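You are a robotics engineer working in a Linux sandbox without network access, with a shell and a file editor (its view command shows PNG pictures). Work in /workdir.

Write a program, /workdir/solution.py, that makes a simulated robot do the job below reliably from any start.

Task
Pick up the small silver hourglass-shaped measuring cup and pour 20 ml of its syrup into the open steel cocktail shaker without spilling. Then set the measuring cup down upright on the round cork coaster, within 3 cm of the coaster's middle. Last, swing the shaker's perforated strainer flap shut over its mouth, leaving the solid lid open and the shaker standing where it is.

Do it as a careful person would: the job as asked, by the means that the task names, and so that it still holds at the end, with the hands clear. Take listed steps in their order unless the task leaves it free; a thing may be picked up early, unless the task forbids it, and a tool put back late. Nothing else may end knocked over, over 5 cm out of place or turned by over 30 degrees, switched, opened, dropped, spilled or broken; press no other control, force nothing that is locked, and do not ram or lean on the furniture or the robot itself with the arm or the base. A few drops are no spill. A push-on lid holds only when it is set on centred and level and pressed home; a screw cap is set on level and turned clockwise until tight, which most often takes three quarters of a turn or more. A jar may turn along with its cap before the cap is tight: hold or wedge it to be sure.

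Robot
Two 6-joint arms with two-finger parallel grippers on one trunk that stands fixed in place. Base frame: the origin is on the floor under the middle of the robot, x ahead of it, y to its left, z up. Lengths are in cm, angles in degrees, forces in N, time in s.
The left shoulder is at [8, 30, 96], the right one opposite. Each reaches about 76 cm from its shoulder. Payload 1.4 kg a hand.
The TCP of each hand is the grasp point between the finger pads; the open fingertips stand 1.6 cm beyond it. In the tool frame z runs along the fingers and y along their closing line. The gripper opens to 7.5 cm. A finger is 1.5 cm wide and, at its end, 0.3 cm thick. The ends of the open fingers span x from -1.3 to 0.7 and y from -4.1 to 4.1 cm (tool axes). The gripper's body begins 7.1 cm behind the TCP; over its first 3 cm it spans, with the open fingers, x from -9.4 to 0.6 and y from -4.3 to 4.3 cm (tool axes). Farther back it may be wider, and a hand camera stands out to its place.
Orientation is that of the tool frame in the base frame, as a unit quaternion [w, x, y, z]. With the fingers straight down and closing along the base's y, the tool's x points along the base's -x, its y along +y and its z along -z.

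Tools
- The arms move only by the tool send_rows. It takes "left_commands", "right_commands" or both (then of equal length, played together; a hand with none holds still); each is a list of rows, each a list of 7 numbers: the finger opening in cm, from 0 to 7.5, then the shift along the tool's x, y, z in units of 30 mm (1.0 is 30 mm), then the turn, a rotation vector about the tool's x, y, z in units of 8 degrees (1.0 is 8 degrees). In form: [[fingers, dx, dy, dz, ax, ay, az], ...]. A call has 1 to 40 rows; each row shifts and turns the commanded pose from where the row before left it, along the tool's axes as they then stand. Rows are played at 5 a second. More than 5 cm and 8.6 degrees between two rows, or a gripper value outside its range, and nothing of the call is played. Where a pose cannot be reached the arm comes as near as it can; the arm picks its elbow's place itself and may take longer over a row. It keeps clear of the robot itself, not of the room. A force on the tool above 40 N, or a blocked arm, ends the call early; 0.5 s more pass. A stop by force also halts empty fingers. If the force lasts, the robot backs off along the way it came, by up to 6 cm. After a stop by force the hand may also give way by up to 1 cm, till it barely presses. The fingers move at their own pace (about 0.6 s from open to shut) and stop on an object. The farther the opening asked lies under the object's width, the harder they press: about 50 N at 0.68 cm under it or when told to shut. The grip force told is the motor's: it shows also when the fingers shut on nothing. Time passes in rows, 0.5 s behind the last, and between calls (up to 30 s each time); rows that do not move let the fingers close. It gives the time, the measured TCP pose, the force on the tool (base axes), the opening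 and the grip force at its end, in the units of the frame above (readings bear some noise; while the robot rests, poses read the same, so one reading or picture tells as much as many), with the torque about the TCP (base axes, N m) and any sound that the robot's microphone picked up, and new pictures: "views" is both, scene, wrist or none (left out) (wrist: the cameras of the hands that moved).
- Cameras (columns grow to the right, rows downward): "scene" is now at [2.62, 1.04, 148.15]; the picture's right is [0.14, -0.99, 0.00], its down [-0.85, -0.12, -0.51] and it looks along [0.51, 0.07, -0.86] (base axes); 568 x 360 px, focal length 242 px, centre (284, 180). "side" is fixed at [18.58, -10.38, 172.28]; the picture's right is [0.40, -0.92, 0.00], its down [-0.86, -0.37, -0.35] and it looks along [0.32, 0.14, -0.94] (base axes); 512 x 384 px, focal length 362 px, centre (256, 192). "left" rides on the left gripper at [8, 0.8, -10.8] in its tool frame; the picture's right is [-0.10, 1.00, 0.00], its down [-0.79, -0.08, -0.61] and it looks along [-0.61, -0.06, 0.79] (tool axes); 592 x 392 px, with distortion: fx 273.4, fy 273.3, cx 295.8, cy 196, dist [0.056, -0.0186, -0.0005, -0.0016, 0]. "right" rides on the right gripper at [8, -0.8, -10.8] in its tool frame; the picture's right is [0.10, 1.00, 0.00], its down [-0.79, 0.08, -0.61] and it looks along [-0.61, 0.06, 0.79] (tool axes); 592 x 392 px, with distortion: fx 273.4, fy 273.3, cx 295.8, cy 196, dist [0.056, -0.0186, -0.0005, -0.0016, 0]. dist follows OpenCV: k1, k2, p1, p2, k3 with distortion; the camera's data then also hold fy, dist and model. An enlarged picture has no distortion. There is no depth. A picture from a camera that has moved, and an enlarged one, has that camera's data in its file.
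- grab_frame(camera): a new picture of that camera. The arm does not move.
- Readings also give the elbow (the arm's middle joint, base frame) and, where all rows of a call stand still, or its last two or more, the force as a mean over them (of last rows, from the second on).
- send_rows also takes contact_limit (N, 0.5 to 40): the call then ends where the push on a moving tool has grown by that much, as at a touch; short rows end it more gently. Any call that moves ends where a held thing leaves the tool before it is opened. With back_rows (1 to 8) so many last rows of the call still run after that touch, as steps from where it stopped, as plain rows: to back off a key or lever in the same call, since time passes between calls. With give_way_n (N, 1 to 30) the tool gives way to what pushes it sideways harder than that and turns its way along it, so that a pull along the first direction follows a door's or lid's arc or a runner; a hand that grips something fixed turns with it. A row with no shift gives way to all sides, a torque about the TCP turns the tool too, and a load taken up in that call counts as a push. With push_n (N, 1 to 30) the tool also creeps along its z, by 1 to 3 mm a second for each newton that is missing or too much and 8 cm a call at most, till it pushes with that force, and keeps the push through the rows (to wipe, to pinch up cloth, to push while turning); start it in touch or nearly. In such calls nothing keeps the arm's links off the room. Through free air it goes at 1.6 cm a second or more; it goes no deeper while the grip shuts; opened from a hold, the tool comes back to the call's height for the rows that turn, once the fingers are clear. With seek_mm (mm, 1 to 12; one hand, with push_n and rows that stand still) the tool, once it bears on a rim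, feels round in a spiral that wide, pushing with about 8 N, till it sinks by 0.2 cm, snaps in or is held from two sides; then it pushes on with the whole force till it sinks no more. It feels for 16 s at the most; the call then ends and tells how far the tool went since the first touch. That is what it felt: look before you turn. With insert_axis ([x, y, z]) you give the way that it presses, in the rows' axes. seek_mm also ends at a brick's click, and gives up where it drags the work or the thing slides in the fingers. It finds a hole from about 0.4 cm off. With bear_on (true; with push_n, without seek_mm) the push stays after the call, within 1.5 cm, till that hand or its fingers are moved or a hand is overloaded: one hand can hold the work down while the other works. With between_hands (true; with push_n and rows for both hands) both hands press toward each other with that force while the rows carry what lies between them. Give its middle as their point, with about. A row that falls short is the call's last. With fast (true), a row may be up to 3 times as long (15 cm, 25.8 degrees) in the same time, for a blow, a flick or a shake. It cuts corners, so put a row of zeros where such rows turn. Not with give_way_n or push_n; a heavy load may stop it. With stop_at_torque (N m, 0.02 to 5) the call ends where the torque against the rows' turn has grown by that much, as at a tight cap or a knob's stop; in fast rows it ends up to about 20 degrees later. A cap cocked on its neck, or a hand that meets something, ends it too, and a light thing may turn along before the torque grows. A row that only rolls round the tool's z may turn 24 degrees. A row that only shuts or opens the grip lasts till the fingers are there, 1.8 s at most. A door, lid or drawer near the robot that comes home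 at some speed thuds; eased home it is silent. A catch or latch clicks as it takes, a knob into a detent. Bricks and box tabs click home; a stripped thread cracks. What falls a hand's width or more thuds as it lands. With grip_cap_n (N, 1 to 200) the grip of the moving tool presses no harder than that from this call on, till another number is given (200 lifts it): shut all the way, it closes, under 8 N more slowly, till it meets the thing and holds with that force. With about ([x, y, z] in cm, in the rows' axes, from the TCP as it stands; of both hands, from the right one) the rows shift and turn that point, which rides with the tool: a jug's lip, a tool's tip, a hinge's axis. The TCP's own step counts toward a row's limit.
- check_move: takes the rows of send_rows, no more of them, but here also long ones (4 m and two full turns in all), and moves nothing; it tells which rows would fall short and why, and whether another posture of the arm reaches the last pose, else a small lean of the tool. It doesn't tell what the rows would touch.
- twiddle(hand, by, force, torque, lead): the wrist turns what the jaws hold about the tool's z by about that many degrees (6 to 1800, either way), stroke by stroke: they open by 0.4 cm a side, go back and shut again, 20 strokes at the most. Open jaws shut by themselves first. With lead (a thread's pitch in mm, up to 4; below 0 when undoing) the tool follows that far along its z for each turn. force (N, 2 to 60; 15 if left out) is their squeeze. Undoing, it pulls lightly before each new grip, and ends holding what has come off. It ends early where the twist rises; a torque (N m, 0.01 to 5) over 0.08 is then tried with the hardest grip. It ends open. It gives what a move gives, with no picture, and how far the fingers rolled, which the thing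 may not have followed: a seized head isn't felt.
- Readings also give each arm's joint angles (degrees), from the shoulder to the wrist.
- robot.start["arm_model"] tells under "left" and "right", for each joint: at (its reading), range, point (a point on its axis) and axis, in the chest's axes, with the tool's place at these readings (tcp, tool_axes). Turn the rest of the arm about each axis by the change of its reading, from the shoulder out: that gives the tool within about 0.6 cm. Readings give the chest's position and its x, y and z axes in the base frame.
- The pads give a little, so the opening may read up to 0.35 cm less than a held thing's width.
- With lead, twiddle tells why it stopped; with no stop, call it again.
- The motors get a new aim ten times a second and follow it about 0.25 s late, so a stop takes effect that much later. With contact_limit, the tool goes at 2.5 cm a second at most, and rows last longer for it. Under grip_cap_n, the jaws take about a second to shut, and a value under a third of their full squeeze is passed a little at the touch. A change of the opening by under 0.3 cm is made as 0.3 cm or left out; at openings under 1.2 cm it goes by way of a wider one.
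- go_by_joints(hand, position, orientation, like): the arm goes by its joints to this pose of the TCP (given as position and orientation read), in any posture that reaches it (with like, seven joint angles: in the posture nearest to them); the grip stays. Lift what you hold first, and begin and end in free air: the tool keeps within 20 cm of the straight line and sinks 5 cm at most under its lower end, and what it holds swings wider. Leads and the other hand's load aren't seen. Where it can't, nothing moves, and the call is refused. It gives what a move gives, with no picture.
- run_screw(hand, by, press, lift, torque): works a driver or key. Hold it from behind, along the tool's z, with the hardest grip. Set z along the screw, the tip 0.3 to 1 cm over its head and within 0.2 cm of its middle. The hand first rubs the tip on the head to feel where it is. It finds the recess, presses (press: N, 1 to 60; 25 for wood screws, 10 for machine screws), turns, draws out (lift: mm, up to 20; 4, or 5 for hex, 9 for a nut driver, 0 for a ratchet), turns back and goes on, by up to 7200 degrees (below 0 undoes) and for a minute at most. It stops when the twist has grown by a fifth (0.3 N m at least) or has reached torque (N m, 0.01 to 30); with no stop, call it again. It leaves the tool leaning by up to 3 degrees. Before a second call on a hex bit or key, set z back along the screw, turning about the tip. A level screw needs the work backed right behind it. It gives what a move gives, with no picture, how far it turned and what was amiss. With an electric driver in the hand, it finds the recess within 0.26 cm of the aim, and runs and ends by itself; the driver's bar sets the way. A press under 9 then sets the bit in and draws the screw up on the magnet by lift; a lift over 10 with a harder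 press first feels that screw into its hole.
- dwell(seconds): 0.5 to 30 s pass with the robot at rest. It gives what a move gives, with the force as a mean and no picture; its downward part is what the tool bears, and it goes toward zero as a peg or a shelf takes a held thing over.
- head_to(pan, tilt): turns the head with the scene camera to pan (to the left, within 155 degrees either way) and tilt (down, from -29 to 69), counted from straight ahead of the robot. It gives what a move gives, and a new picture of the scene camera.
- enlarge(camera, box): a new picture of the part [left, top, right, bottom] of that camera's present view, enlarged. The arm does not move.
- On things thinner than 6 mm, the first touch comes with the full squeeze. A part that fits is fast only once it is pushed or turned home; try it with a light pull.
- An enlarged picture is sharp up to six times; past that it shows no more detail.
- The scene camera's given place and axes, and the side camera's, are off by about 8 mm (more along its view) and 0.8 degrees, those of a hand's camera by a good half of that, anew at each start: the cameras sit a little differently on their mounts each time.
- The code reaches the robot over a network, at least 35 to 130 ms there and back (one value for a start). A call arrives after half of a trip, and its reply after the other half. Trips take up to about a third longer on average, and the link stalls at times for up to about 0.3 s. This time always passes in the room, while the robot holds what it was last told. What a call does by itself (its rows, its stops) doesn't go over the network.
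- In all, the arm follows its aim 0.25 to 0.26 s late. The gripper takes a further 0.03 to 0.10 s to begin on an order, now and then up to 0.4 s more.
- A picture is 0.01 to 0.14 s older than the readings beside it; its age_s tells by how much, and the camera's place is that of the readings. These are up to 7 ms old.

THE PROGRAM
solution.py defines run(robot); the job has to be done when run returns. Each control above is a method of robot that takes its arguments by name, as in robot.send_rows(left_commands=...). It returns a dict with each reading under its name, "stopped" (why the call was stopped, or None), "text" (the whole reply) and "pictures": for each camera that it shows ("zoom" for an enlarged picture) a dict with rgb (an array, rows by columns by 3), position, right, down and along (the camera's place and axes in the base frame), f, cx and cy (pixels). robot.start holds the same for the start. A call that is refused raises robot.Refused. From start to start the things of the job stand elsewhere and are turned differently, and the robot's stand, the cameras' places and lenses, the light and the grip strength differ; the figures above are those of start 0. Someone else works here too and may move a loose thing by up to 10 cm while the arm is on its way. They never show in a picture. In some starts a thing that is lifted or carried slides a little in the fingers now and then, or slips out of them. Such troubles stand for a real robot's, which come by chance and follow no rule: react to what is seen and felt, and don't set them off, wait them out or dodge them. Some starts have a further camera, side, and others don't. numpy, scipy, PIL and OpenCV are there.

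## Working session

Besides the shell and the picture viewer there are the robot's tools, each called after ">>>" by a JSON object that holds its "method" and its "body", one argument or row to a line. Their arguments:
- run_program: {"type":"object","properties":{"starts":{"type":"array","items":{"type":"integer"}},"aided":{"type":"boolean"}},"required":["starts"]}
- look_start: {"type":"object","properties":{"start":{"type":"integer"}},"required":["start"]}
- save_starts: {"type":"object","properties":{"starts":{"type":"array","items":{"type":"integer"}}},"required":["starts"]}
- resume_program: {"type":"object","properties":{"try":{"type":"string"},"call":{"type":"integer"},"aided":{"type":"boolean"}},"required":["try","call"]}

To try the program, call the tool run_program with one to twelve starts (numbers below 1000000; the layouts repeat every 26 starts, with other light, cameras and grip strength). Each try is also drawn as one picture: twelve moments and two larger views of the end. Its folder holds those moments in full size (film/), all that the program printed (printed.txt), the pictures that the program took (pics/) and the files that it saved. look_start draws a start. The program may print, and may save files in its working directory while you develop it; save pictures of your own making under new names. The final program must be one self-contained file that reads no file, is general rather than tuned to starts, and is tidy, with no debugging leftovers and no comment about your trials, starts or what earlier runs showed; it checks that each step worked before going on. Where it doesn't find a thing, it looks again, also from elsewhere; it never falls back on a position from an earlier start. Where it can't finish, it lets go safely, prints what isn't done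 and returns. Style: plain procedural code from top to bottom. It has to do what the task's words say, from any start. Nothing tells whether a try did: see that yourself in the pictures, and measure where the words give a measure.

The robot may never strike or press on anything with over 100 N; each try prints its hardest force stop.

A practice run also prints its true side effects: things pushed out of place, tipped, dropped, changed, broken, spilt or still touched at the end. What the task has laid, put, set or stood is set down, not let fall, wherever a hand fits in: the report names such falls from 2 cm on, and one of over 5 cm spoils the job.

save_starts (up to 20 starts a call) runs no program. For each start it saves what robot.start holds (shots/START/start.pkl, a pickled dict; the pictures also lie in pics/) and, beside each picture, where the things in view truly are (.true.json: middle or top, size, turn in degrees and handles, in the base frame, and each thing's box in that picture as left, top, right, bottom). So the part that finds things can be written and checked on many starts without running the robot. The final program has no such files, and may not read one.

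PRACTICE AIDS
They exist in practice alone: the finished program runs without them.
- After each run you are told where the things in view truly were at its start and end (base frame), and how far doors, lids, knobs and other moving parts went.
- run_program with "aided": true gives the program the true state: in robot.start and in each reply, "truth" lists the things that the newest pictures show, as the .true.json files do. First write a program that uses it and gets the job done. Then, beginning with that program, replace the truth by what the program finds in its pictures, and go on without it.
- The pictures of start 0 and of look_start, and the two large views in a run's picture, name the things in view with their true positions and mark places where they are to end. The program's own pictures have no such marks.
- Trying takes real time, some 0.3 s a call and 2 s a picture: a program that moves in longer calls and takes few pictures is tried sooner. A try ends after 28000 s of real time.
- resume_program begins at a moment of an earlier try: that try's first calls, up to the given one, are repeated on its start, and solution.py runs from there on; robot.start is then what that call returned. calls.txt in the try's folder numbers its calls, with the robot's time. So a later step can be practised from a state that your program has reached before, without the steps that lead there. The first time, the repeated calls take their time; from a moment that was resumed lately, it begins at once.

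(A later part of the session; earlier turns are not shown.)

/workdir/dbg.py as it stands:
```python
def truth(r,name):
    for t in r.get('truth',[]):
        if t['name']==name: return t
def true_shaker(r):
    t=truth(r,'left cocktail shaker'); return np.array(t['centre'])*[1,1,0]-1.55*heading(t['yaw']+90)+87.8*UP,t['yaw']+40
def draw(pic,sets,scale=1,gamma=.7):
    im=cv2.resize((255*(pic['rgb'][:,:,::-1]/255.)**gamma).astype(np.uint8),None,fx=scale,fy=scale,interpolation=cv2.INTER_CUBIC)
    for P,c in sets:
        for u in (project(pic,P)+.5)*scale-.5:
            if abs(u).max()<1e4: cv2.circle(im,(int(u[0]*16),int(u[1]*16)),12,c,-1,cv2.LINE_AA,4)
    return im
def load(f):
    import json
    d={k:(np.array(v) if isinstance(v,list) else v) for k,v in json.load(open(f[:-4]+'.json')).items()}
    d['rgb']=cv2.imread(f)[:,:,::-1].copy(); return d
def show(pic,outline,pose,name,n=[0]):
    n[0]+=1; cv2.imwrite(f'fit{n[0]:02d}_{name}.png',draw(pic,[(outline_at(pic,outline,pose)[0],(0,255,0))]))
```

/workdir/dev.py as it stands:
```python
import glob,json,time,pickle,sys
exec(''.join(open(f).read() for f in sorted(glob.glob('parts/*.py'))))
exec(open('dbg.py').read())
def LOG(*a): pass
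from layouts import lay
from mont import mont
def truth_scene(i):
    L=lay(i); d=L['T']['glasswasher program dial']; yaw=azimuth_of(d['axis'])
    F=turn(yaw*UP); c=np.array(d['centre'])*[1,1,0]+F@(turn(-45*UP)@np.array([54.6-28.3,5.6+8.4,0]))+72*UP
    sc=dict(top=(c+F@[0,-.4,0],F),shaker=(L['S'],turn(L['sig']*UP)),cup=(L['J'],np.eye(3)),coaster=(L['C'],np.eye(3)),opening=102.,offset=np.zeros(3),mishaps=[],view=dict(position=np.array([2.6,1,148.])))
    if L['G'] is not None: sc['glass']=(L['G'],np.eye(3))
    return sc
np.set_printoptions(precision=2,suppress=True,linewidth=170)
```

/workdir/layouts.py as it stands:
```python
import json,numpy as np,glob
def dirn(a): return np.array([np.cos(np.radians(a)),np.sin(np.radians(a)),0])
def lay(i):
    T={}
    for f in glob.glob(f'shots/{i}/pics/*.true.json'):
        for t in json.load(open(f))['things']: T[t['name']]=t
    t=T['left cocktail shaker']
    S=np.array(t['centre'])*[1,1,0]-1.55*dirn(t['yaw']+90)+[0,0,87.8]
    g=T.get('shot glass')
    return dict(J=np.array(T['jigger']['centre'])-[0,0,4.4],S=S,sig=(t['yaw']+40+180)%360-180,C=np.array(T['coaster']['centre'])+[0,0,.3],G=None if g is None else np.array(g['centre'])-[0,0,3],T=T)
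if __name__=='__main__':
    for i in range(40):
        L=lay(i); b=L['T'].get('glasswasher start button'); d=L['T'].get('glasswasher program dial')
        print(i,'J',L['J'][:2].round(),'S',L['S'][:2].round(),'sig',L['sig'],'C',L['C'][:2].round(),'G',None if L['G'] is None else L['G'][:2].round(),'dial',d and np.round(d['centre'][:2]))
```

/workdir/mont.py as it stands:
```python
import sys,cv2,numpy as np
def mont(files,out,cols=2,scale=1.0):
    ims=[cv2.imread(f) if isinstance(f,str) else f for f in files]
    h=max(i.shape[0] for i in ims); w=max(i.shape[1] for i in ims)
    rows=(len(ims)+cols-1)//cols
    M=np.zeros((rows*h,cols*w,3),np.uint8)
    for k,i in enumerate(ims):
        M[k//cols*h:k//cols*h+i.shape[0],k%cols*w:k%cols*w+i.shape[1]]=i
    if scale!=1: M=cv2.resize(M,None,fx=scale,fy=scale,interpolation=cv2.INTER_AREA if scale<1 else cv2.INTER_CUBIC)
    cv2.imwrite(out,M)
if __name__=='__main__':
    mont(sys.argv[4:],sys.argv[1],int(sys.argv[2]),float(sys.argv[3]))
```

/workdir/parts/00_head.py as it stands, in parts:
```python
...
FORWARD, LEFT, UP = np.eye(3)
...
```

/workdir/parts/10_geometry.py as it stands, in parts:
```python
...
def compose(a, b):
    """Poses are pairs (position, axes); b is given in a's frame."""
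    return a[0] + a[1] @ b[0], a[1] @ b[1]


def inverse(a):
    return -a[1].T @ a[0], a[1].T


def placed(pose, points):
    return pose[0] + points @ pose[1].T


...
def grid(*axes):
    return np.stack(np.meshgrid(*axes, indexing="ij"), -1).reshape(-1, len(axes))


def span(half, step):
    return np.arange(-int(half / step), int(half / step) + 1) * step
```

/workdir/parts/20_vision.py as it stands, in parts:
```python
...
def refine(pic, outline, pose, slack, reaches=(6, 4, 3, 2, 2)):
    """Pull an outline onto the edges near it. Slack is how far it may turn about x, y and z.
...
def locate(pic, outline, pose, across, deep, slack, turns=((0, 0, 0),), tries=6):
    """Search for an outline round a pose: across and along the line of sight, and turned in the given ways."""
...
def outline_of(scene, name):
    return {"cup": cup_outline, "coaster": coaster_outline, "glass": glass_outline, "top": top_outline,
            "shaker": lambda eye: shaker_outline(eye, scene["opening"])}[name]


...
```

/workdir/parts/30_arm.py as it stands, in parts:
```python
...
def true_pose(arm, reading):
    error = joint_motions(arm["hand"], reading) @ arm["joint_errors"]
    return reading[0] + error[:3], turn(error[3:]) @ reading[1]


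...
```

```bash
cd /workdir; awk '$1>=30 && $1<=260' runs/029_start4004/log.txt | grep -v " survey \|true cup" | awk '$2!="rows" || ($1>=150 && $1<=215)' | cut -c1-260
```

```text
30 sight cup [-0.14  0.56 -0.2 ] 0.70 lean [-0.45  0.22] #8
39 grip [5.48 0.28 2.5 ] z[-0.86 -0.01 -0.52] 0.61 lean [ 0.72 -0.32] #9
45 grip [5.53 0.19 2.46] z[-0.86 -0.01 -0.5 ] 0.59 lean [-0.68  1.29] #10
47 grip [5.49 0.26 2.49] z[-0.86 -0.01 -0.51] 0.60 lean [-1.3   0.23] #11
50 grip [5.55 0.22 2.3 ] z[-0.89 -0.01 -0.45] 0.58 lean [-1.31  3.55] #12
56 grip [5.59 0.21 2.29] z[-0.89 -0.01 -0.46] 0.63 lean [-1.06  0.3 ] #13
59 grip [5.6  0.21 2.37] z[-0.88 -0.01 -0.48] 0.61 lean [-1.25 -1.2 ] #14
68 pressed [1.96 1.73 1.29 0.91 0.61 0.41 0.19 0.2  0.19]
75 route 1.00 1 [ 30. -35.  96.] z[ 0.44  0.37 -0.82]
79 waist left 0.65 -60
79 route 0.83 3 [38.35 26.72 79.8 ] z[ 0.47 -0.81 -0.34]
84 sight cup [ 1.03 -0.89 -0.9 ] 0.63 lean [-0.56  0.35] #15
90 sight cup [-0.01 -0.24 -0.39] 0.66 lean [ 0.16 -0.12] #16
93 sight cup [ 0.01 -0.18 -0.04] 0.65 lean [ 0.16 -0.54] #17
104 grip [ 3.23 -0.01  1.3 ] z[-0.99 -0.   -0.13] 0.46 lean [  6.69 -11.52] #18
104 route 0.47 4 [60.07 24.35 86.66] z[ 0.99 -0.1  -0.13]
113 grip [ 3.41 -0.08  0.88] z[-0.99  0.02 -0.12] 0.53 lean [2.59 0.51] #19
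113 sight shaker [ 0.14 -0.37  0.07] 0.59 lean [ 0.67 -0.74] #20
113 pour 0.88 [-26.19 -75.    13.    12.    11.    10.     9.    10.    11.  ]
113 route 0.41 3 [65.94 15.97 94.61] z[ 0.89 -0.44 -0.14]
123 grip [ 3.46 -0.04  0.46] z[-1.    0.02 -0.03] 0.49 lean [ 6.41 -2.76] #21
128 grip [ 3.49 -0.05  0.4 ] z[-1.    0.01 -0.03] 0.48 lean [ -1.98 -18.1 ] #22
128 sight shaker [-0.09 -0.54  0.79] 0.68 lean [ 1.08 -1.68] #23
135 tilt 18.00 18.15
139 grip [ 3.43 -0.04  0.23] z[-1.    0.01  0.04] 0.50 lean [ -3.39 -38.57] #24
139 sight shaker [-0.31  0.59 -0.19] 0.70 lean [-0.35 -0.75] #25
145 tilt 40 40.32
149 grip [ 3.34 -0.07  0.28] z[-1.    0.    0.03] 0.51 lean [ -9.57 -48.62] #26
149 sight shaker [-0.21  0.42  0.2 ] 0.64 lean [ 0.61 -1.15] #27
152 rows l 3 [68.  18.9 96.6] lag [ 0.  -0.1 -1.4] lead [0.2 0.  1.6] F [ 3.5 -0.2 -2.9] w 2.26 q [ 13.  35.   0. 101. -37.  84. -61.] 
152 tilt 59.44 58.93
154 rows l 9 [67.8 19.2 97.2] lag [-0.2  0.1 -2. ] lead [0.2 0.  1.6] F [-0.5  1.2 -2.4] w 2.26 q [ 13.  33.   0. 101. -34.  85. -67.] 
154 grip [ 3.43 -0.06  0.11] z[-1.    0.01  0.05] 0.51 lean [ -9.41 -51.62] #28
154 sight shaker [ 0.37 -0.75 -0.42] 0.69 lean [-0.96  0.02] #29
157 rows l 4 [68.2 18.4 98.4] lag [-0.3  0.2 -0.4] lead [0.2 0.  1.6] F [-4.6  1.2 -1.1] w 2.26 q [ 14.  34.   0. 100. -34.  86. -68.] 
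158 rows l 3 [68.3 18.2 97.3] lag [-0.3  0.3 -0.5] lead [ 0.3 -0.2  0.6] F [-4.5  2.1 -0.3] w 2.26 q [ 14.  35.   0. 100. -34.  86. -68.] 
158 tilt 65.94 65.75
159 rows l 3 [68.4 18.2 97.6] lag [-0.2  0.2 -0.5] lead [ 0.3 -0.2  0.6] F [-1.5  0.8  0.5] w 2.26 q [ 14.  35.   0.  99. -33.  86. -69.] 
164 rows l 20 [68.4 18.2 97.6] lag [-0.2  0.2 -0.5] lead [ 0.3 -0.2  0.6] F [-2.2  0.9 -0.1] w 2.26 q [ 14.  35.   0.  99. -33.  86. -69.] 
164 grip [ 3.42 -0.06  0.14] z[-1.    0.    0.05] 0.48 lean [-10.26 -52.25] #30
164 tilt 67.44 67.38
169 rows l 21 [66.1 15.2 95.2] lag [ 0.  -0.2 -0.3] lead [ 0.3 -0.2  0.6] F [ 2.7 -1.4  1.4] w 2.24 q [ 11.  39.   0. 108. -62.  76.  -1.] 
169 edge 4.10 [48.06 21.75 71.42]
169 route 0.54 3 [48.37 21.42 81.81] z[ 0.64 -0.76 -0.15]
177 rows l 30 [48.1 21.4 81.7] lag [-0.2 -0.1 -0.1] lead [0. 0. 0.] F [-2.2 -0.7  3. ] w 2.24 q [ -5.  40.   0. 143. -78.  38. -13.] 
177 grip [3.36 0.06 0.06] z[-1.   -0.01  0.09] 0.57 lean [  9.36 -10.69] #31
182 rows l 8 [48.2 21.5 78.6] lag [-0.   0.   2.1] lead [0. 0. 0.] F [-1.4 -0.9  2. ] w 2.24 q [ -5.  49.   0. 140. -86.  37. -12.]  left hand out of reach, approached as far as the arm can: row 5 (row 5: joint 4 at its end (1 is at the shoulder); short by 0.9
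183 rows l 5 [48.3 21.5 78.2] lag [0.  0.  3.3] lead [ 0.  -0.  -1.6] F [-0.5 -0.9  2.6] w 2.24 q [ -5.  50.   0. 140. -87.  37. -12.]  left hand out of reach, approached as far as the arm can: row 2 (row 2: joint 4 at its end (1 is at the shoulder); short by 
184 rows l 5 [48.5 21.5 78. ] lag [0.3 0.  2.8] lead [-0.1 -0.  -1.3] F [-0.9 -0.4  2.8] w 2.24 q [ -5.  50.   0. 139. -87.  37. -12.]  left hand out of reach, approached as far as the arm can: row 2 (row 2: joint 4 at its end (1 is at the shoulder); short by 
185 rows l 5 [48.5 21.5 77.7] lag [0.4 0.1 2.3] lead [-0.2 -0.  -1.2] F [-0.6 -1.  -0.1] w 2.24 q [ -5.  51.   0. 138. -87.  37. -12.]  left hand out of reach, approached as far as the arm can: row 2 (row 2: joint 4 at its end (1 is at the shoulder); short by 
186 rows l 4 [48.7 21.6 77.5] lag [0.6 0.2 1.9] lead [-0.2 -0.1 -0.9] F [-1.4 -1.1  2.1] w 2.24 q [ -5.  52.   0. 138. -87.  37. -12.]  left hand out of reach, approached as far as the arm can: row 2 (row 2: joint 4 at its end (1 is at the shoulder); short by 
187 rows l 2 [48.6 21.6 77.2] lag [-0.   0.  -0.1] lead [0. 0. 0.] F [-1.4 -0.1  3. ] w 2.24 q [ -5.  52.   0. 137. -87.  36. -12.] 
188 rows l 2 [48.6 21.6 76.8] lag [-0.   0.  -0.1] lead [0. 0. 0.] F [-1.1 -0.6  2. ] w 2.24 q [ -5.  53.   0. 137. -87.  36. -12.] 
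190 rows l 2 [48.7 21.6 76.7] lag [0.1 0.1 0.1] lead [0. 0. 0.] F [-0.6 -0.5  1.7] w 2.24 q [ -5.  53.   0. 137. -87.  36. -13.] 
191 rows l 2 [48.8 21.7 76.5] lag [0.1 0.1 0.2] lead [0. 0. 0.] F [-1.3 -0.9  2.3] w 2.24 q [ -5.  54.   0. 136. -87.  36. -13.] 
192 rows l 2 [48.8 21.7 76.3] lag [0.1 0.1 0.2] lead [0. 0. 0.] F [-1.8 -0.8  2.3] w 2.24 q [ -5.  54.   0. 136. -87.  36. -13.] 
193 rows l 2 [48.8 21.7 76. ] lag [0.2 0.1 0.2] lead [0. 0. 0.] F [-1.9 -1.6  2.3] w 2.24 q [ -5.  55.   0. 136. -87.  36. -13.] 
194 rows l 2 [48.8 21.7 75.6] lag [0.2 0.1 0.1] lead [0. 0. 0.] F [-0.9 -0.8  2. ] w 2.24 q [ -5.  56.   0. 135. -87.  36. -13.] 
195 rows l 2 [48.8 21.7 75.1] lag [ 0.2  0.1 -0. ] lead [0. 0. 0.] F [-0.4 -0.9  0.5] w 2.24 q [ -5.  56.   0. 135. -87.  36. -14.] 
196 rows l 2 [48.8 21.7 75.1] lag [0.2 0.1 0.3] lead [0. 0. 0.] F [-0.3 -0.8 -0.6] w 2.24 q [ -5.  56.   0. 135. -87.  36. -14.]  left hand out of reach, approached as far as the arm can: row 1 (row 1: joint 4 at its end (1 is at the shoulder); short by 0.5 cm
196 rows l 2 [48.9 21.7 75.1] lag [0.1 0.  0.3] lead [0. 0. 0.] F [-0.8 -0.3  2.9] w 2.24 q [ -5.  57.   0. 134. -87.  36. -14.] 
198 rows l 2 [48.9 21.7 74.8] lag [0.1 0.  0.3] lead [0. 0. 0.] F [-0.9 -0.4  2.5] w 2.24 q [ -5.  57.   0. 134. -87.  36. -14.] 
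198 rows l 2 [48.9 21.7 74.5] lag [0.1 0.  0.2] lead [0. 0. 0.] F [-1.  -0.4  2. ] w 2.24 q [ -5.  58.   0. 134. -87.  36. -14.] 
200 rows l 2 [49.1 21.7 74.4] lag [0.3 0.  0.4] lead [0. 0. 0.] F [-0.3 -0.8  2.8] w 2.24 q [ -5.  59.   0. 133. -88.  36. -14.] 
201 rows l 2 [49.1 21.7 74.4] lag [ 0.3 -0.   0.7] lead [0. 0. 0.] F [-1.1 -0.9  1.2] w 2.24 q [ -5.  59.   0. 133. -88.  35. -14.] 
202 rows l 2 [49.3 21.7 74.3] lag [ 0.5 -0.   1. ] lead [0. 0. 0.] F [-2.  -0.1  3.9] w 2.24 q [ -5.  59.   0. 132. -88.  35. -14.] 
202 pressed [ 2.76  2.4   2.09  1.97  1.74  1.51  1.19  0.8   0.36  0.36  0.33  0.04 -0.3  -0.4  -0.39 -0.44]
203 rows l 2 [49.2 21.6 74.4] lag [ 0.4 -0.   0.3] lead [0. 0. 0.] F [ 1.5 -0.1 -2. ] w 2.24 q [ -5.  59.   0. 133. -88.  36. -14.] 
204 rows l 4 [49.  21.7 74.2] lag [ 0.2 -0.   0.2] lead [0. 0. 0.] F [ 0.8 -0.6 -2.7] w 7.49 q [ -6.  59.   0. 133. -88.  35. -14.] 
206 rows l 14 [49.1 21.7 75. ] lag [ 5.8 -6.9 -4.5] lead [0. 0. 0.] F [ 1.3 -0.2 -3.6] w 7.49 q [ -5.  57.   0. 134. -87.  36. -14.]  left hand out of reach, approached as far as the arm can: row 3 (row 3: joint 4 at its end (1 is at the shoulder); short by 0.
206 TROUBLE the left arm didn't get through: it fell short
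206 route 0.04 3 [30. 35. 96.] z[ 0.44 -0.37 -0.82]
210 rows l 16 [29.9 34.9 95.8] lag [-0.1 -0.1 -0.2] lead [0. 0. 0.] F [ 0.3 -1.8 -2.3] w 7.49 q [-23. -20.   0. 129.  51.  61. -60.] 
211 rows l 1 [29.9 34.9 95.8] lag [-0.1 -0.1 -0.2] lead [0. 0. 0.] F [ 1.4  0.4 -0.6] w 7.49 q [-23. -20.   0. 129.  51.  61. -60.] 
211 level 5.40 1.18 0.76 lean [0.31 0.29] #32
211 level 5.42 1.17 0.79 lean [0.73 0.6 ] #33
211 level 5.43 1.17 0.79 lean [0.77 0.76] #34
211 content 6.23 {'keep': np.float64(5.816301867121091), 'aim': np.float64(5.816301867121091)}
211 carry left 2.32 11 2.20 10 -40
211 route 0.60 3 [39.9  20.23 82.9 ] z[ 0.85  0.15 -0.5 ]
218 sight cup [ 0.47 -0.42 -0.27] 0.73 lean [ 0.56 -1.27] #35
224 sight cup [ 0.16  0.25 -0.25] 0.59 lean [ 0.18 -1.54] #36
228 sight cup [ 0.06  0.12 -0.11] 0.77 lean [ 1.17 -1.41] #37
238 grip [ 5.7  -0.05  2.22] z[-0.89 -0.   -0.46] 0.73 lean [ 4.58 -0.88] #38
240 grip [ 5.68 -0.01  2.26] z[-0.89 -0.   -0.46] 0.69 lean [ 1.42 -1.8 ] #39
243 grip [ 5.66 -0.03  2.28] z[-0.88 -0.   -0.47] 0.64 lean [ 0.44 -1.43] #40
247 grip [ 5.67 -0.02  2.28] z[-0.88 -0.01 -0.47] 0.67 lean [ 0.33 -1.92] #41
250 grip [ 5.65 -0.04  2.31] z[-0.88 -0.   -0.48] 0.67 lean [-0.1  -1.05] #42
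252 grip [ 5.62 -0.06  2.33] z[-0.87  0.   -0.49] 0.69 lean [-0.58 -0.81] #43
258 grip [ 5.61 -0.05  2.33] z[-0.88  0.   -0.48] 0.68 lean [ 0.25 -2.32] #44
260 grip [5.64 0.07 2.35] z[-0.87 -0.01 -0.49] 0.73 lean [-1.39 -2.47] #45
```

```bash
cd /workdir; awk '$1>=190 && $1<=260' runs/029_start3113/log.txt | grep -v " survey " | cut -c1-200
```

```text
195 rows r 18 [41.7 -7.3 84.1] lag [-0.2  0.1  0.4] lead [0. 0. 0.] F [-0.2  0.6  2.4] w 7.45 q [ 48.  28.   0. 118.   2. 143.  50.] 
195    true cup [49.6, -10.4, 76.4] 0
195 sight cup [-3.63 -1.89  3.35] 0.54 lean [-3.44  5.82] #34
195    true cup [49.6, -10.4, 76.4] 0
195 sight cup [-3.81 -1.6   3.34] 0.52 lean [-3.94  4.35] #35
214 rows r 6 [41.4 -9.7 84. ] lag [-0.2  0.2 -0.6] lead [0. 0. 0.] F [ 1.8  3.7 -1.9] w 7.45 q [ 47.  27.   0. 124.  -6. 147.  44.] 
215 rows r 3 [41.6 -9.8 84.5] lag [-0.2  0.2 -0.5] lead [ 0.2 -0.2  0.4] F [ 0.6  3.5 -1.2] w 7.45 q [ 47.  26.   0. 125.  -7. 148.  44.] 
215    true cup [49.6, -10.4, 76.4] 0
215 sight cup [ 0.56 -1.46 -0.54] 0.47 lean [-2.63  5.63] #36
215 TROUBLE the cup has gone from before the fingers
217 rows r 8 [37.3 -8.6 85.9] lag [-0.1 -0.3 -0.7] lead [ 0.2 -0.2  0.4] F [ 1.2  1.1 -3.2] w 7.45 q [ 54.  22.   0. 124.   9. 151.  56.] 
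217 route 0.40 4 [ 30. -35.  96.] z[ 0.44  0.37 -0.82]
222 rows r 20 [ 30.2 -35.2  96.4] lag [ 0.2 -0.2  0.4] lead [0. 0. 0.] F [ 0.3 -0.1  1.3] w 7.45 q [-25. -15.   0. 122.  58.  59. -59.] 
222 carry right 0.57 4 2.20 30 30
222 route 1.00 3 [ 43.2  -14.64  82.9 ] z[ 0.75  0.43 -0.5 ]
228 rows r 16 [ 43.4 -14.6  83.2] lag [0.2 0.  0.3] lead [0. 0. 0.] F [ 1.4 -0.8  2.3] w 7.45 q [ 19.  19.   0. 145. -42.  80.  -6.] 
228    true cup [49.6, -10.4, 76.4] 0
228 sight cup [-1.63 -0.4   0.26] 0.70 lean [2.13 2.09] #37
236 rows r 7 [ 45.7 -12.7  81.6] lag [-0.1 -0.3  0.2] lead [0. 0. 0.] F [-2.1 -2.   1.2] w 7.45 q [ 22.  26.   0. 137. -38.  84.  -5.] 
236 rows r 2 [ 45.8 -12.4  81.5] lag [-0.1 -0.2  0.3] lead [ 0.1  0.2 -0.2] F [-3.5 -0.9  2.6] w 7.45 q [ 22.  27.   0. 136. -38.  84.  -5.] 
236    true cup [49.6, -10.4, 76.4] 0
236 sight cup [0.32 0.19 0.02] 0.65 lean [0.28 0.4 ] #38
239 rows r 7 [ 49.7 -10.3  80.7] lag [-0.1 -0.2  0.2] lead [ 0.1  0.2 -0.2] F [-5.  -2.2  2.8] w 7.45 q [ 23.  35.   0. 127. -38.  84.  -4.] 
239    true cup [49.6, -10.4, 76.4] 0
239 sight cup [0.3  0.21 0.12] 0.70 lean [-0.16 -0.93] #39
241 rows r 6 [ 49.8 -10.2  78.2] lag [-0.2 -0.2  0.1] lead [ 0.1  0.2 -0.2] F [-3.7 -0.6  2.6] w 7.45 q [ 22.  40.   0. 126. -44.  84.  -3.] 
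242 rows r 2 [ 50.  -10.1  78.3] lag [-0.1 -0.1  0.1] lead [ 0.2  0.2 -0.1] F [-1.9 -0.1  1.7] w 7.45 q [ 22.  41.   0. 126. -45.  84.  -3.] 
246 rows r 8 [ 50.2 -10.1  78.5] lag [ 0.1 -0.   0.3] lead [ 0.2  0.2 -0.1] F [-1.3  0.5  0.3] w 3.94 q [ 22.  41.   0. 126. -46.  83.  -2.] 
248 rows r 6 [ 50.  -10.2  79.8] lag [-0.2 -0.1 -0.6] lead [ 0.2  0.2 -0.1] F [ 2.4  0.7 -3. ] w 3.94 q [ 22.  38.   0. 126. -42.  83.  -2.] 
249 rows r 3 [ 50.  -10.2  80.3] lag [-0.2 -0.1 -0.7] lead [0.2 0.1 0.5] F [ 2.8  2.  -3.2] w 3.94 q [ 22.  36.   0. 127. -41.  83.  -2.] 
249    true cup [49.3, -10.4, 78.3] 1
249 grip [ 5.61 -0.19  2.16] z[-0.88  0.03 -0.48] 0.68 lean [0.32 1.12] #40
254 rows r 7 [ 51.7 -13.   80.9] lag [-0.3 -0.2 -0.1] lead [0.2 0.1 0.5] F [-3.5  0.6  0.7] w 3.94 q [ 16.  36.   0. 126. -41.  78.  -3.] 
254    true cup [51.1, -13.1, 79.0] 1
254 grip [ 5.61 -0.24  2.12] z[-0.88  0.03 -0.48] 0.63 lean [-0.01 -0.93] #41
258 rows r 7 [ 54.2 -15.3  81.1] lag [-0.3 -0.   0. ] lead [0.2 0.1 0.5] F [-3.5  0.4  1.6] w 3.94 q [ 12.  39.   0. 121. -38.  74.  -5.] 
258    true cup [53.5, -15.5, 79.1] 1
258 grip [ 5.65 -0.24  2.09] z[-0.88  0.03 -0.48] 0.65 lean [-0.09 -1.34] #42
```

```bash
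cd /workdir; d=runs/029_start3113; awk '$1>=150 && $1<=196' $d/log.txt | grep -v " rows " | cut -c1-160; python3 mont.py v/a.png 3 0.8 $d/fit34_sight.jpg $d/fit35_sight.jpg $d/fit36_sight.jpg
```

```text
150    true cup [62.3, 12.2, 100.0] 69
150 grip [2.22 0.08 0.21] z[-0.95 -0.01 -0.33] 0.74 lean [-50.53  17.88] #29
150 tilt 68.98 68.97
156 edge 0.87 [ 48.92 -10.76  72.77]
156 route 0.63 4 [ 49.13 -10.49  81.95] z[ 0.61  0.73 -0.31]
164    true cup [48.9, -10.7, 83.5] 0
164 grip [2.4  0.07 0.19] z[-0.95 -0.   -0.31] 0.68 lean [-0.15  0.35] #30
164 survey shaker [57.01 13.8  88.57] 0.54
164 survey coaster [ 45.38 -10.    73.37] 0.20
164 survey coaster [ 44.41 -10.81  73.37] 0.18
164 survey glass [60.41 25.23 72.77] 0.78
178 pressed [ 1.79  1.36  1.16  0.69  0.44  0.11 -0.1  -0.12 -0.09 -0.09]
184 route 0.99 3 [ 30. -35.  96.] z[ 0.44  0.37 -0.82]
188 survey shaker [56.94 13.77 88.57] 0.58
188 survey cup [ 49.9  -10.34  72.77] 0.71
188 survey coaster [ 58.88 -16.27  73.37] 0.77
188 survey glass [60.42 25.23 72.77] 0.78
188 level 5.40 1.10 0.71 lean [ 0.04 -0.03] #31
188 level 5.40 1.09 0.70 lean [ 0.06 -0.04] #32
188 level 5.40 1.09 0.71 lean [ 0.05 -0.03] #33
188 content 6.13 {'keep': np.float64(5.010159333380372), 'aim': np.float64(5.010159333380372)}
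188 carry right 0.57 4 2.20 -20 -20
188 route 0.92 3 [41.82 -7.39 83.67] z[ 0.81 -0.3  -0.5 ]
195 survey shaker [57.   13.8  88.57] 0.53
195 survey cup [51.08 -3.32 72.77] 0.12
195 survey cup [ 52.99 -22.64  72.77] 0.21
195 survey coaster [ 58.91 -16.28  73.37] 0.68
195 survey glass [60.42 25.23 72.77] 0.77
195    true cup [49.6, -10.4, 76.4] 0
195 sight cup [-3.63 -1.89  3.35] 0.54 lean [-3.44  5.82] #34
195    true cup [49.6, -10.4, 76.4] 0
195 sight cup [-3.81 -1.6   3.34] 0.52 lean [-3.94  4.35] #35
```

View /workdir/v/a.png

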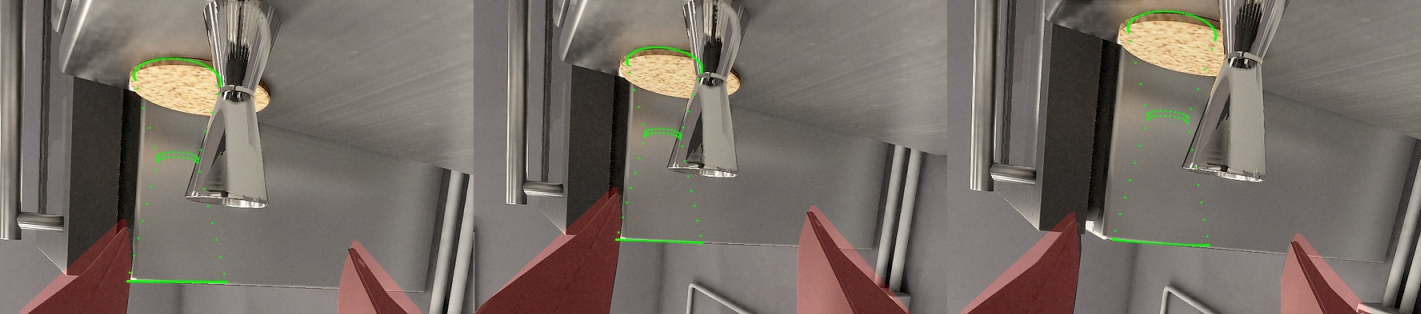

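```bash
cd /workdir; export OMP_NUM_THREADS=1; cat > t69.py <<'E'
# cup sights: expected pose in hand terms from EM joint errors; quality dense at logged pose
from dev import *
import gzip
MIR={'left':np.ones(6),'right':np.array([-1,1,1,1,-1,-1.])}
mu,S,ms=pickle.load(open('em.pkl','rb'))
def cases():
    for x in pickle.load(open('sights.pkl','rb')):
        if x['name']!='cup' or (x['layout'],x['hand']) not in ms: continue
        pic,pose,prior,tr,t=pickle.load(gzip.open(x['run']+'/sight%02d.pkl.gz'%x['n']))
        tool=true_pose(dict(hand=x['hand'],joint_errors=ms[x['layout'],x['hand']]*MIR[x['hand']]),x['read'])
        want=compose(x['tool'],compose(inverse(tool),x['true']))
        yield x,pic,pose,prior,want
def miss(pose,want): return np.linalg.norm(placed(pose,5*UP)-placed(want,5*UP))
if __name__=='__main__':
    R=[]
    for x,pic,pose,prior,want in cases():
        qd=refine(pic,cup_outline,pose,[.01]*3,(2,))[1]
        R.append((miss(pose,want),x['qual'],qd,prior[1],miss(prior[0],want)))
        if R[-1][0]>1.0 or qd<.45: print(x['run'][5:],x['n'],np.round(R[-1],2))
    R=np.array(R); ok=R[:,0]<1
    print(len(R),ok.sum(),'sparse',np.percentile(R[ok,1],[0,2,10,50]),'dense',np.percentile(R[ok,2],[0,2,10,50]),'miss',np.percentile(R[ok,0],[50,90]))
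E
time python3 t69.py
```

```text
025_start18 6 [0.34 0.45 0.44 4.   1.19]
025_start24 26 [1.16 0.71 0.7  4.   2.05]
025_start24 27 [1.41 0.63 0.61 1.5  1.26]
025_start8 26 [0.56 0.36 0.34 4.   4.24]
025_start8 27 [3.8  0.33 0.33 4.   4.23]
025_start8 28 [0.34 0.34 0.34 4.   4.2 ]
025_start8 29 [2.5  0.39 0.37 4.   4.22]
025_start8 30 [1.   0.32 0.31 4.   4.22]
025_start8 31 [0.6  0.35 0.35 4.   4.22]
025_start8 32 [0.35 0.36 0.39 4.   4.22]
025_start8 33 [0.8  0.39 0.36 4.   4.22]
025_start8 34 [3.41 0.35 0.32 4.   4.21]
026_start18 6 [1.33 0.46 0.46 4.   1.16]
026_start18 7 [1.45 0.51 0.51 7.   1.16]
026_start5 34 [1.12 0.59 0.57 1.5  0.52]
027_start292 6 [1.05 0.63 0.63 4.   1.08]
029_start3113 34 [5.12 0.54 0.43 4.   0.5 ]
029_start3113 35 [5.24 0.52 0.4  7.   0.5 ]
029_start3113 36 [4.84 0.47 0.34 1.5  5.24]
029_start3274 15 [1.42 0.6  0.65 4.   1.14]
029_start3274 16 [1.3  0.57 0.6  1.5  1.47]
029_start3274 17 [1.1  0.63 0.66 1.5  1.36]
029_start3274 35 [1.29 0.59 0.57 4.   1.66]
029_start3274 36 [1.1  0.55 0.56 1.5  1.4 ]
029_start4454 26 [0.65 0.41 0.35 4.   4.07]
029_start4454 36 [1.33 0.64 0.68 4.   3.76]
029_start4454 37 [1.42 0.58 0.63 1.5  1.34]
029_start4454 38 [1.4  0.76 0.67 1.5  1.24]
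029_start4555 33 [0.4  0.51 0.43 1.5  0.56]
371 350 sparse [0.34 0.49 0.59 0.68] dense [0.34 0.44 0.58 0.67] miss [0.33 0.62]
real	0m4.673s
user	0m4.570s
sys	0m0.064s
```

```bash
cd /workdir; export OMP_NUM_THREADS=1; cat > t70.py <<'E'
from t69 import *
def fit_near(pic,name,prior,reach,opening=102):
    outline = partial(cup_outline, side_step=0.7) if name == "cup" else outline_of(dict(opening=opening), name)
    fits=[]
    for r in sorted({1.5,reach}):
        leans = grid(*[span(r, 4)] * 2) @ [pic["right"], pic["along"]]
        pose,q=locate(pic, outline, prior, r, r, [4, 4, 3 if name == "shaker" else 0.01], leans, 6 + len(leans))
        qd=refine(pic,outline_of(dict(opening=opening),name),pose,[.01]*3,(2,))[1]
        fits.append((pose,q,qd,np.linalg.norm(pose[0]-prior[0])))
    return fits
if __name__=='__main__':
    R=[]
    for x,pic,pose,prior,want in cases():
        if prior[1]<3: continue
        F=fit_near(pic,'cup',prior[0],prior[1])
        R.append([(miss(p,want),q,qd,by) for p,q,qd,by in F])
        a=np.array(R[-1]); k=np.argmax((a[:,1]+a[:,2])/2-.025*a[:,3])
        if abs(a[0,0]-a[1,0])>.3 or a[k,0]>1: print(x['run'][5:],x['n'],a.round(2).tolist(),k,flush=True)
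    print(len(R))
E
time python3 t70.py
```

```text
025_start16 42 [[0.9, 0.31, 0.25, 2.22], [0.25, 0.68, 0.7, 2.75]] 1
025_start16 49 [[2.42, 0.22, 0.21, 2.13], [7.83, 0.41, 0.29, 6.6]] 1
025_start24 26 [[1.15, 0.34, 0.28, 1.39], [1.16, 0.72, 0.72, 2.9]] 1
025_start8 26 [[2.83, 0.16, 0.13, 1.87], [0.56, 0.38, 0.33, 4.16]] 1
025_start8 27 [[2.74, 0.19, 0.16, 1.65], [0.76, 0.41, 0.32, 4.13]] 1
025_start8 28 [[2.64, 0.18, 0.15, 1.54], [0.91, 0.39, 0.29, 4.11]] 1
025_start8 29 [[2.73, 0.17, 0.12, 1.43], [0.97, 0.41, 0.31, 4.16]] 1
025_start8 30 [[2.78, 0.15, 0.13, 1.47], [0.51, 0.37, 0.27, 4.09]] 1
025_start8 31 [[2.77, 0.17, 0.14, 1.7], [0.59, 0.45, 0.33, 4.25]] 1
025_start8 32 [[2.64, 0.19, 0.13, 1.55], [0.65, 0.67, 0.71, 4.55]] 1
025_start8 33 [[2.8, 0.18, 0.15, 1.39], [0.77, 0.47, 0.41, 4.71]] 1
025_start8 34 [[2.69, 0.17, 0.12, 1.68], [0.6, 0.41, 0.34, 4.31]] 1
026_start17 32 [[5.6, 0.08, 0.06, 2.6], [0.45, 0.6, 0.62, 4.21]] 1
027_start131 26 [[0.88, 0.55, 0.51, 2.34], [0.43, 0.71, 0.63, 2.63]] 1
027_start2023 26 [[0.28, 0.78, 0.81, 0.92], [6.37, 0.52, 0.44, 6.55]] 0
027_start292 6 [[1.03, 0.62, 0.65, 1.26], [1.05, 0.63, 0.63, 1.24]] 0
027_start401 6 [[0.83, 0.58, 0.55, 1.32], [0.16, 0.73, 0.69, 1.99]] 1
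027_start533 26 [[1.07, 0.38, 0.41, 1.56], [0.42, 0.66, 0.7, 2.74]] 1
029_start3113 34 [[0.52, 0.68, 0.62, 0.84], [5.12, 0.54, 0.43, 5.3]] 0
029_start3113 35 [[0.53, 0.71, 0.74, 0.78], [5.24, 0.52, 0.4, 5.31]] 0
029_start3274 15 [[1.42, 0.6, 0.65, 2.19], [1.42, 0.6, 0.65, 2.19]] 0
029_start3274 35 [[1.03, 0.4, 0.34, 1.45], [1.29, 0.59, 0.57, 2.13]] 1
029_start4116 26 [[2.26, 0.2, 0.17, 2.41], [0.88, 0.73, 0.7, 4.49]] 1
029_start4454 26 [[2.61, 0.16, 0.12, 1.91], [0.65, 0.41, 0.35, 4.3]] 1
029_start4454 27 [[2.47, 0.22, 0.16, 1.72], [0.9, 0.72, 0.67, 4.77]] 1
029_start4454 36 [[1.85, 0.35, 0.29, 2.1], [1.33, 0.64, 0.68, 3.02]] 1
132
real	7m56.579s
user	7m6.958s
sys	0m49.172s
```

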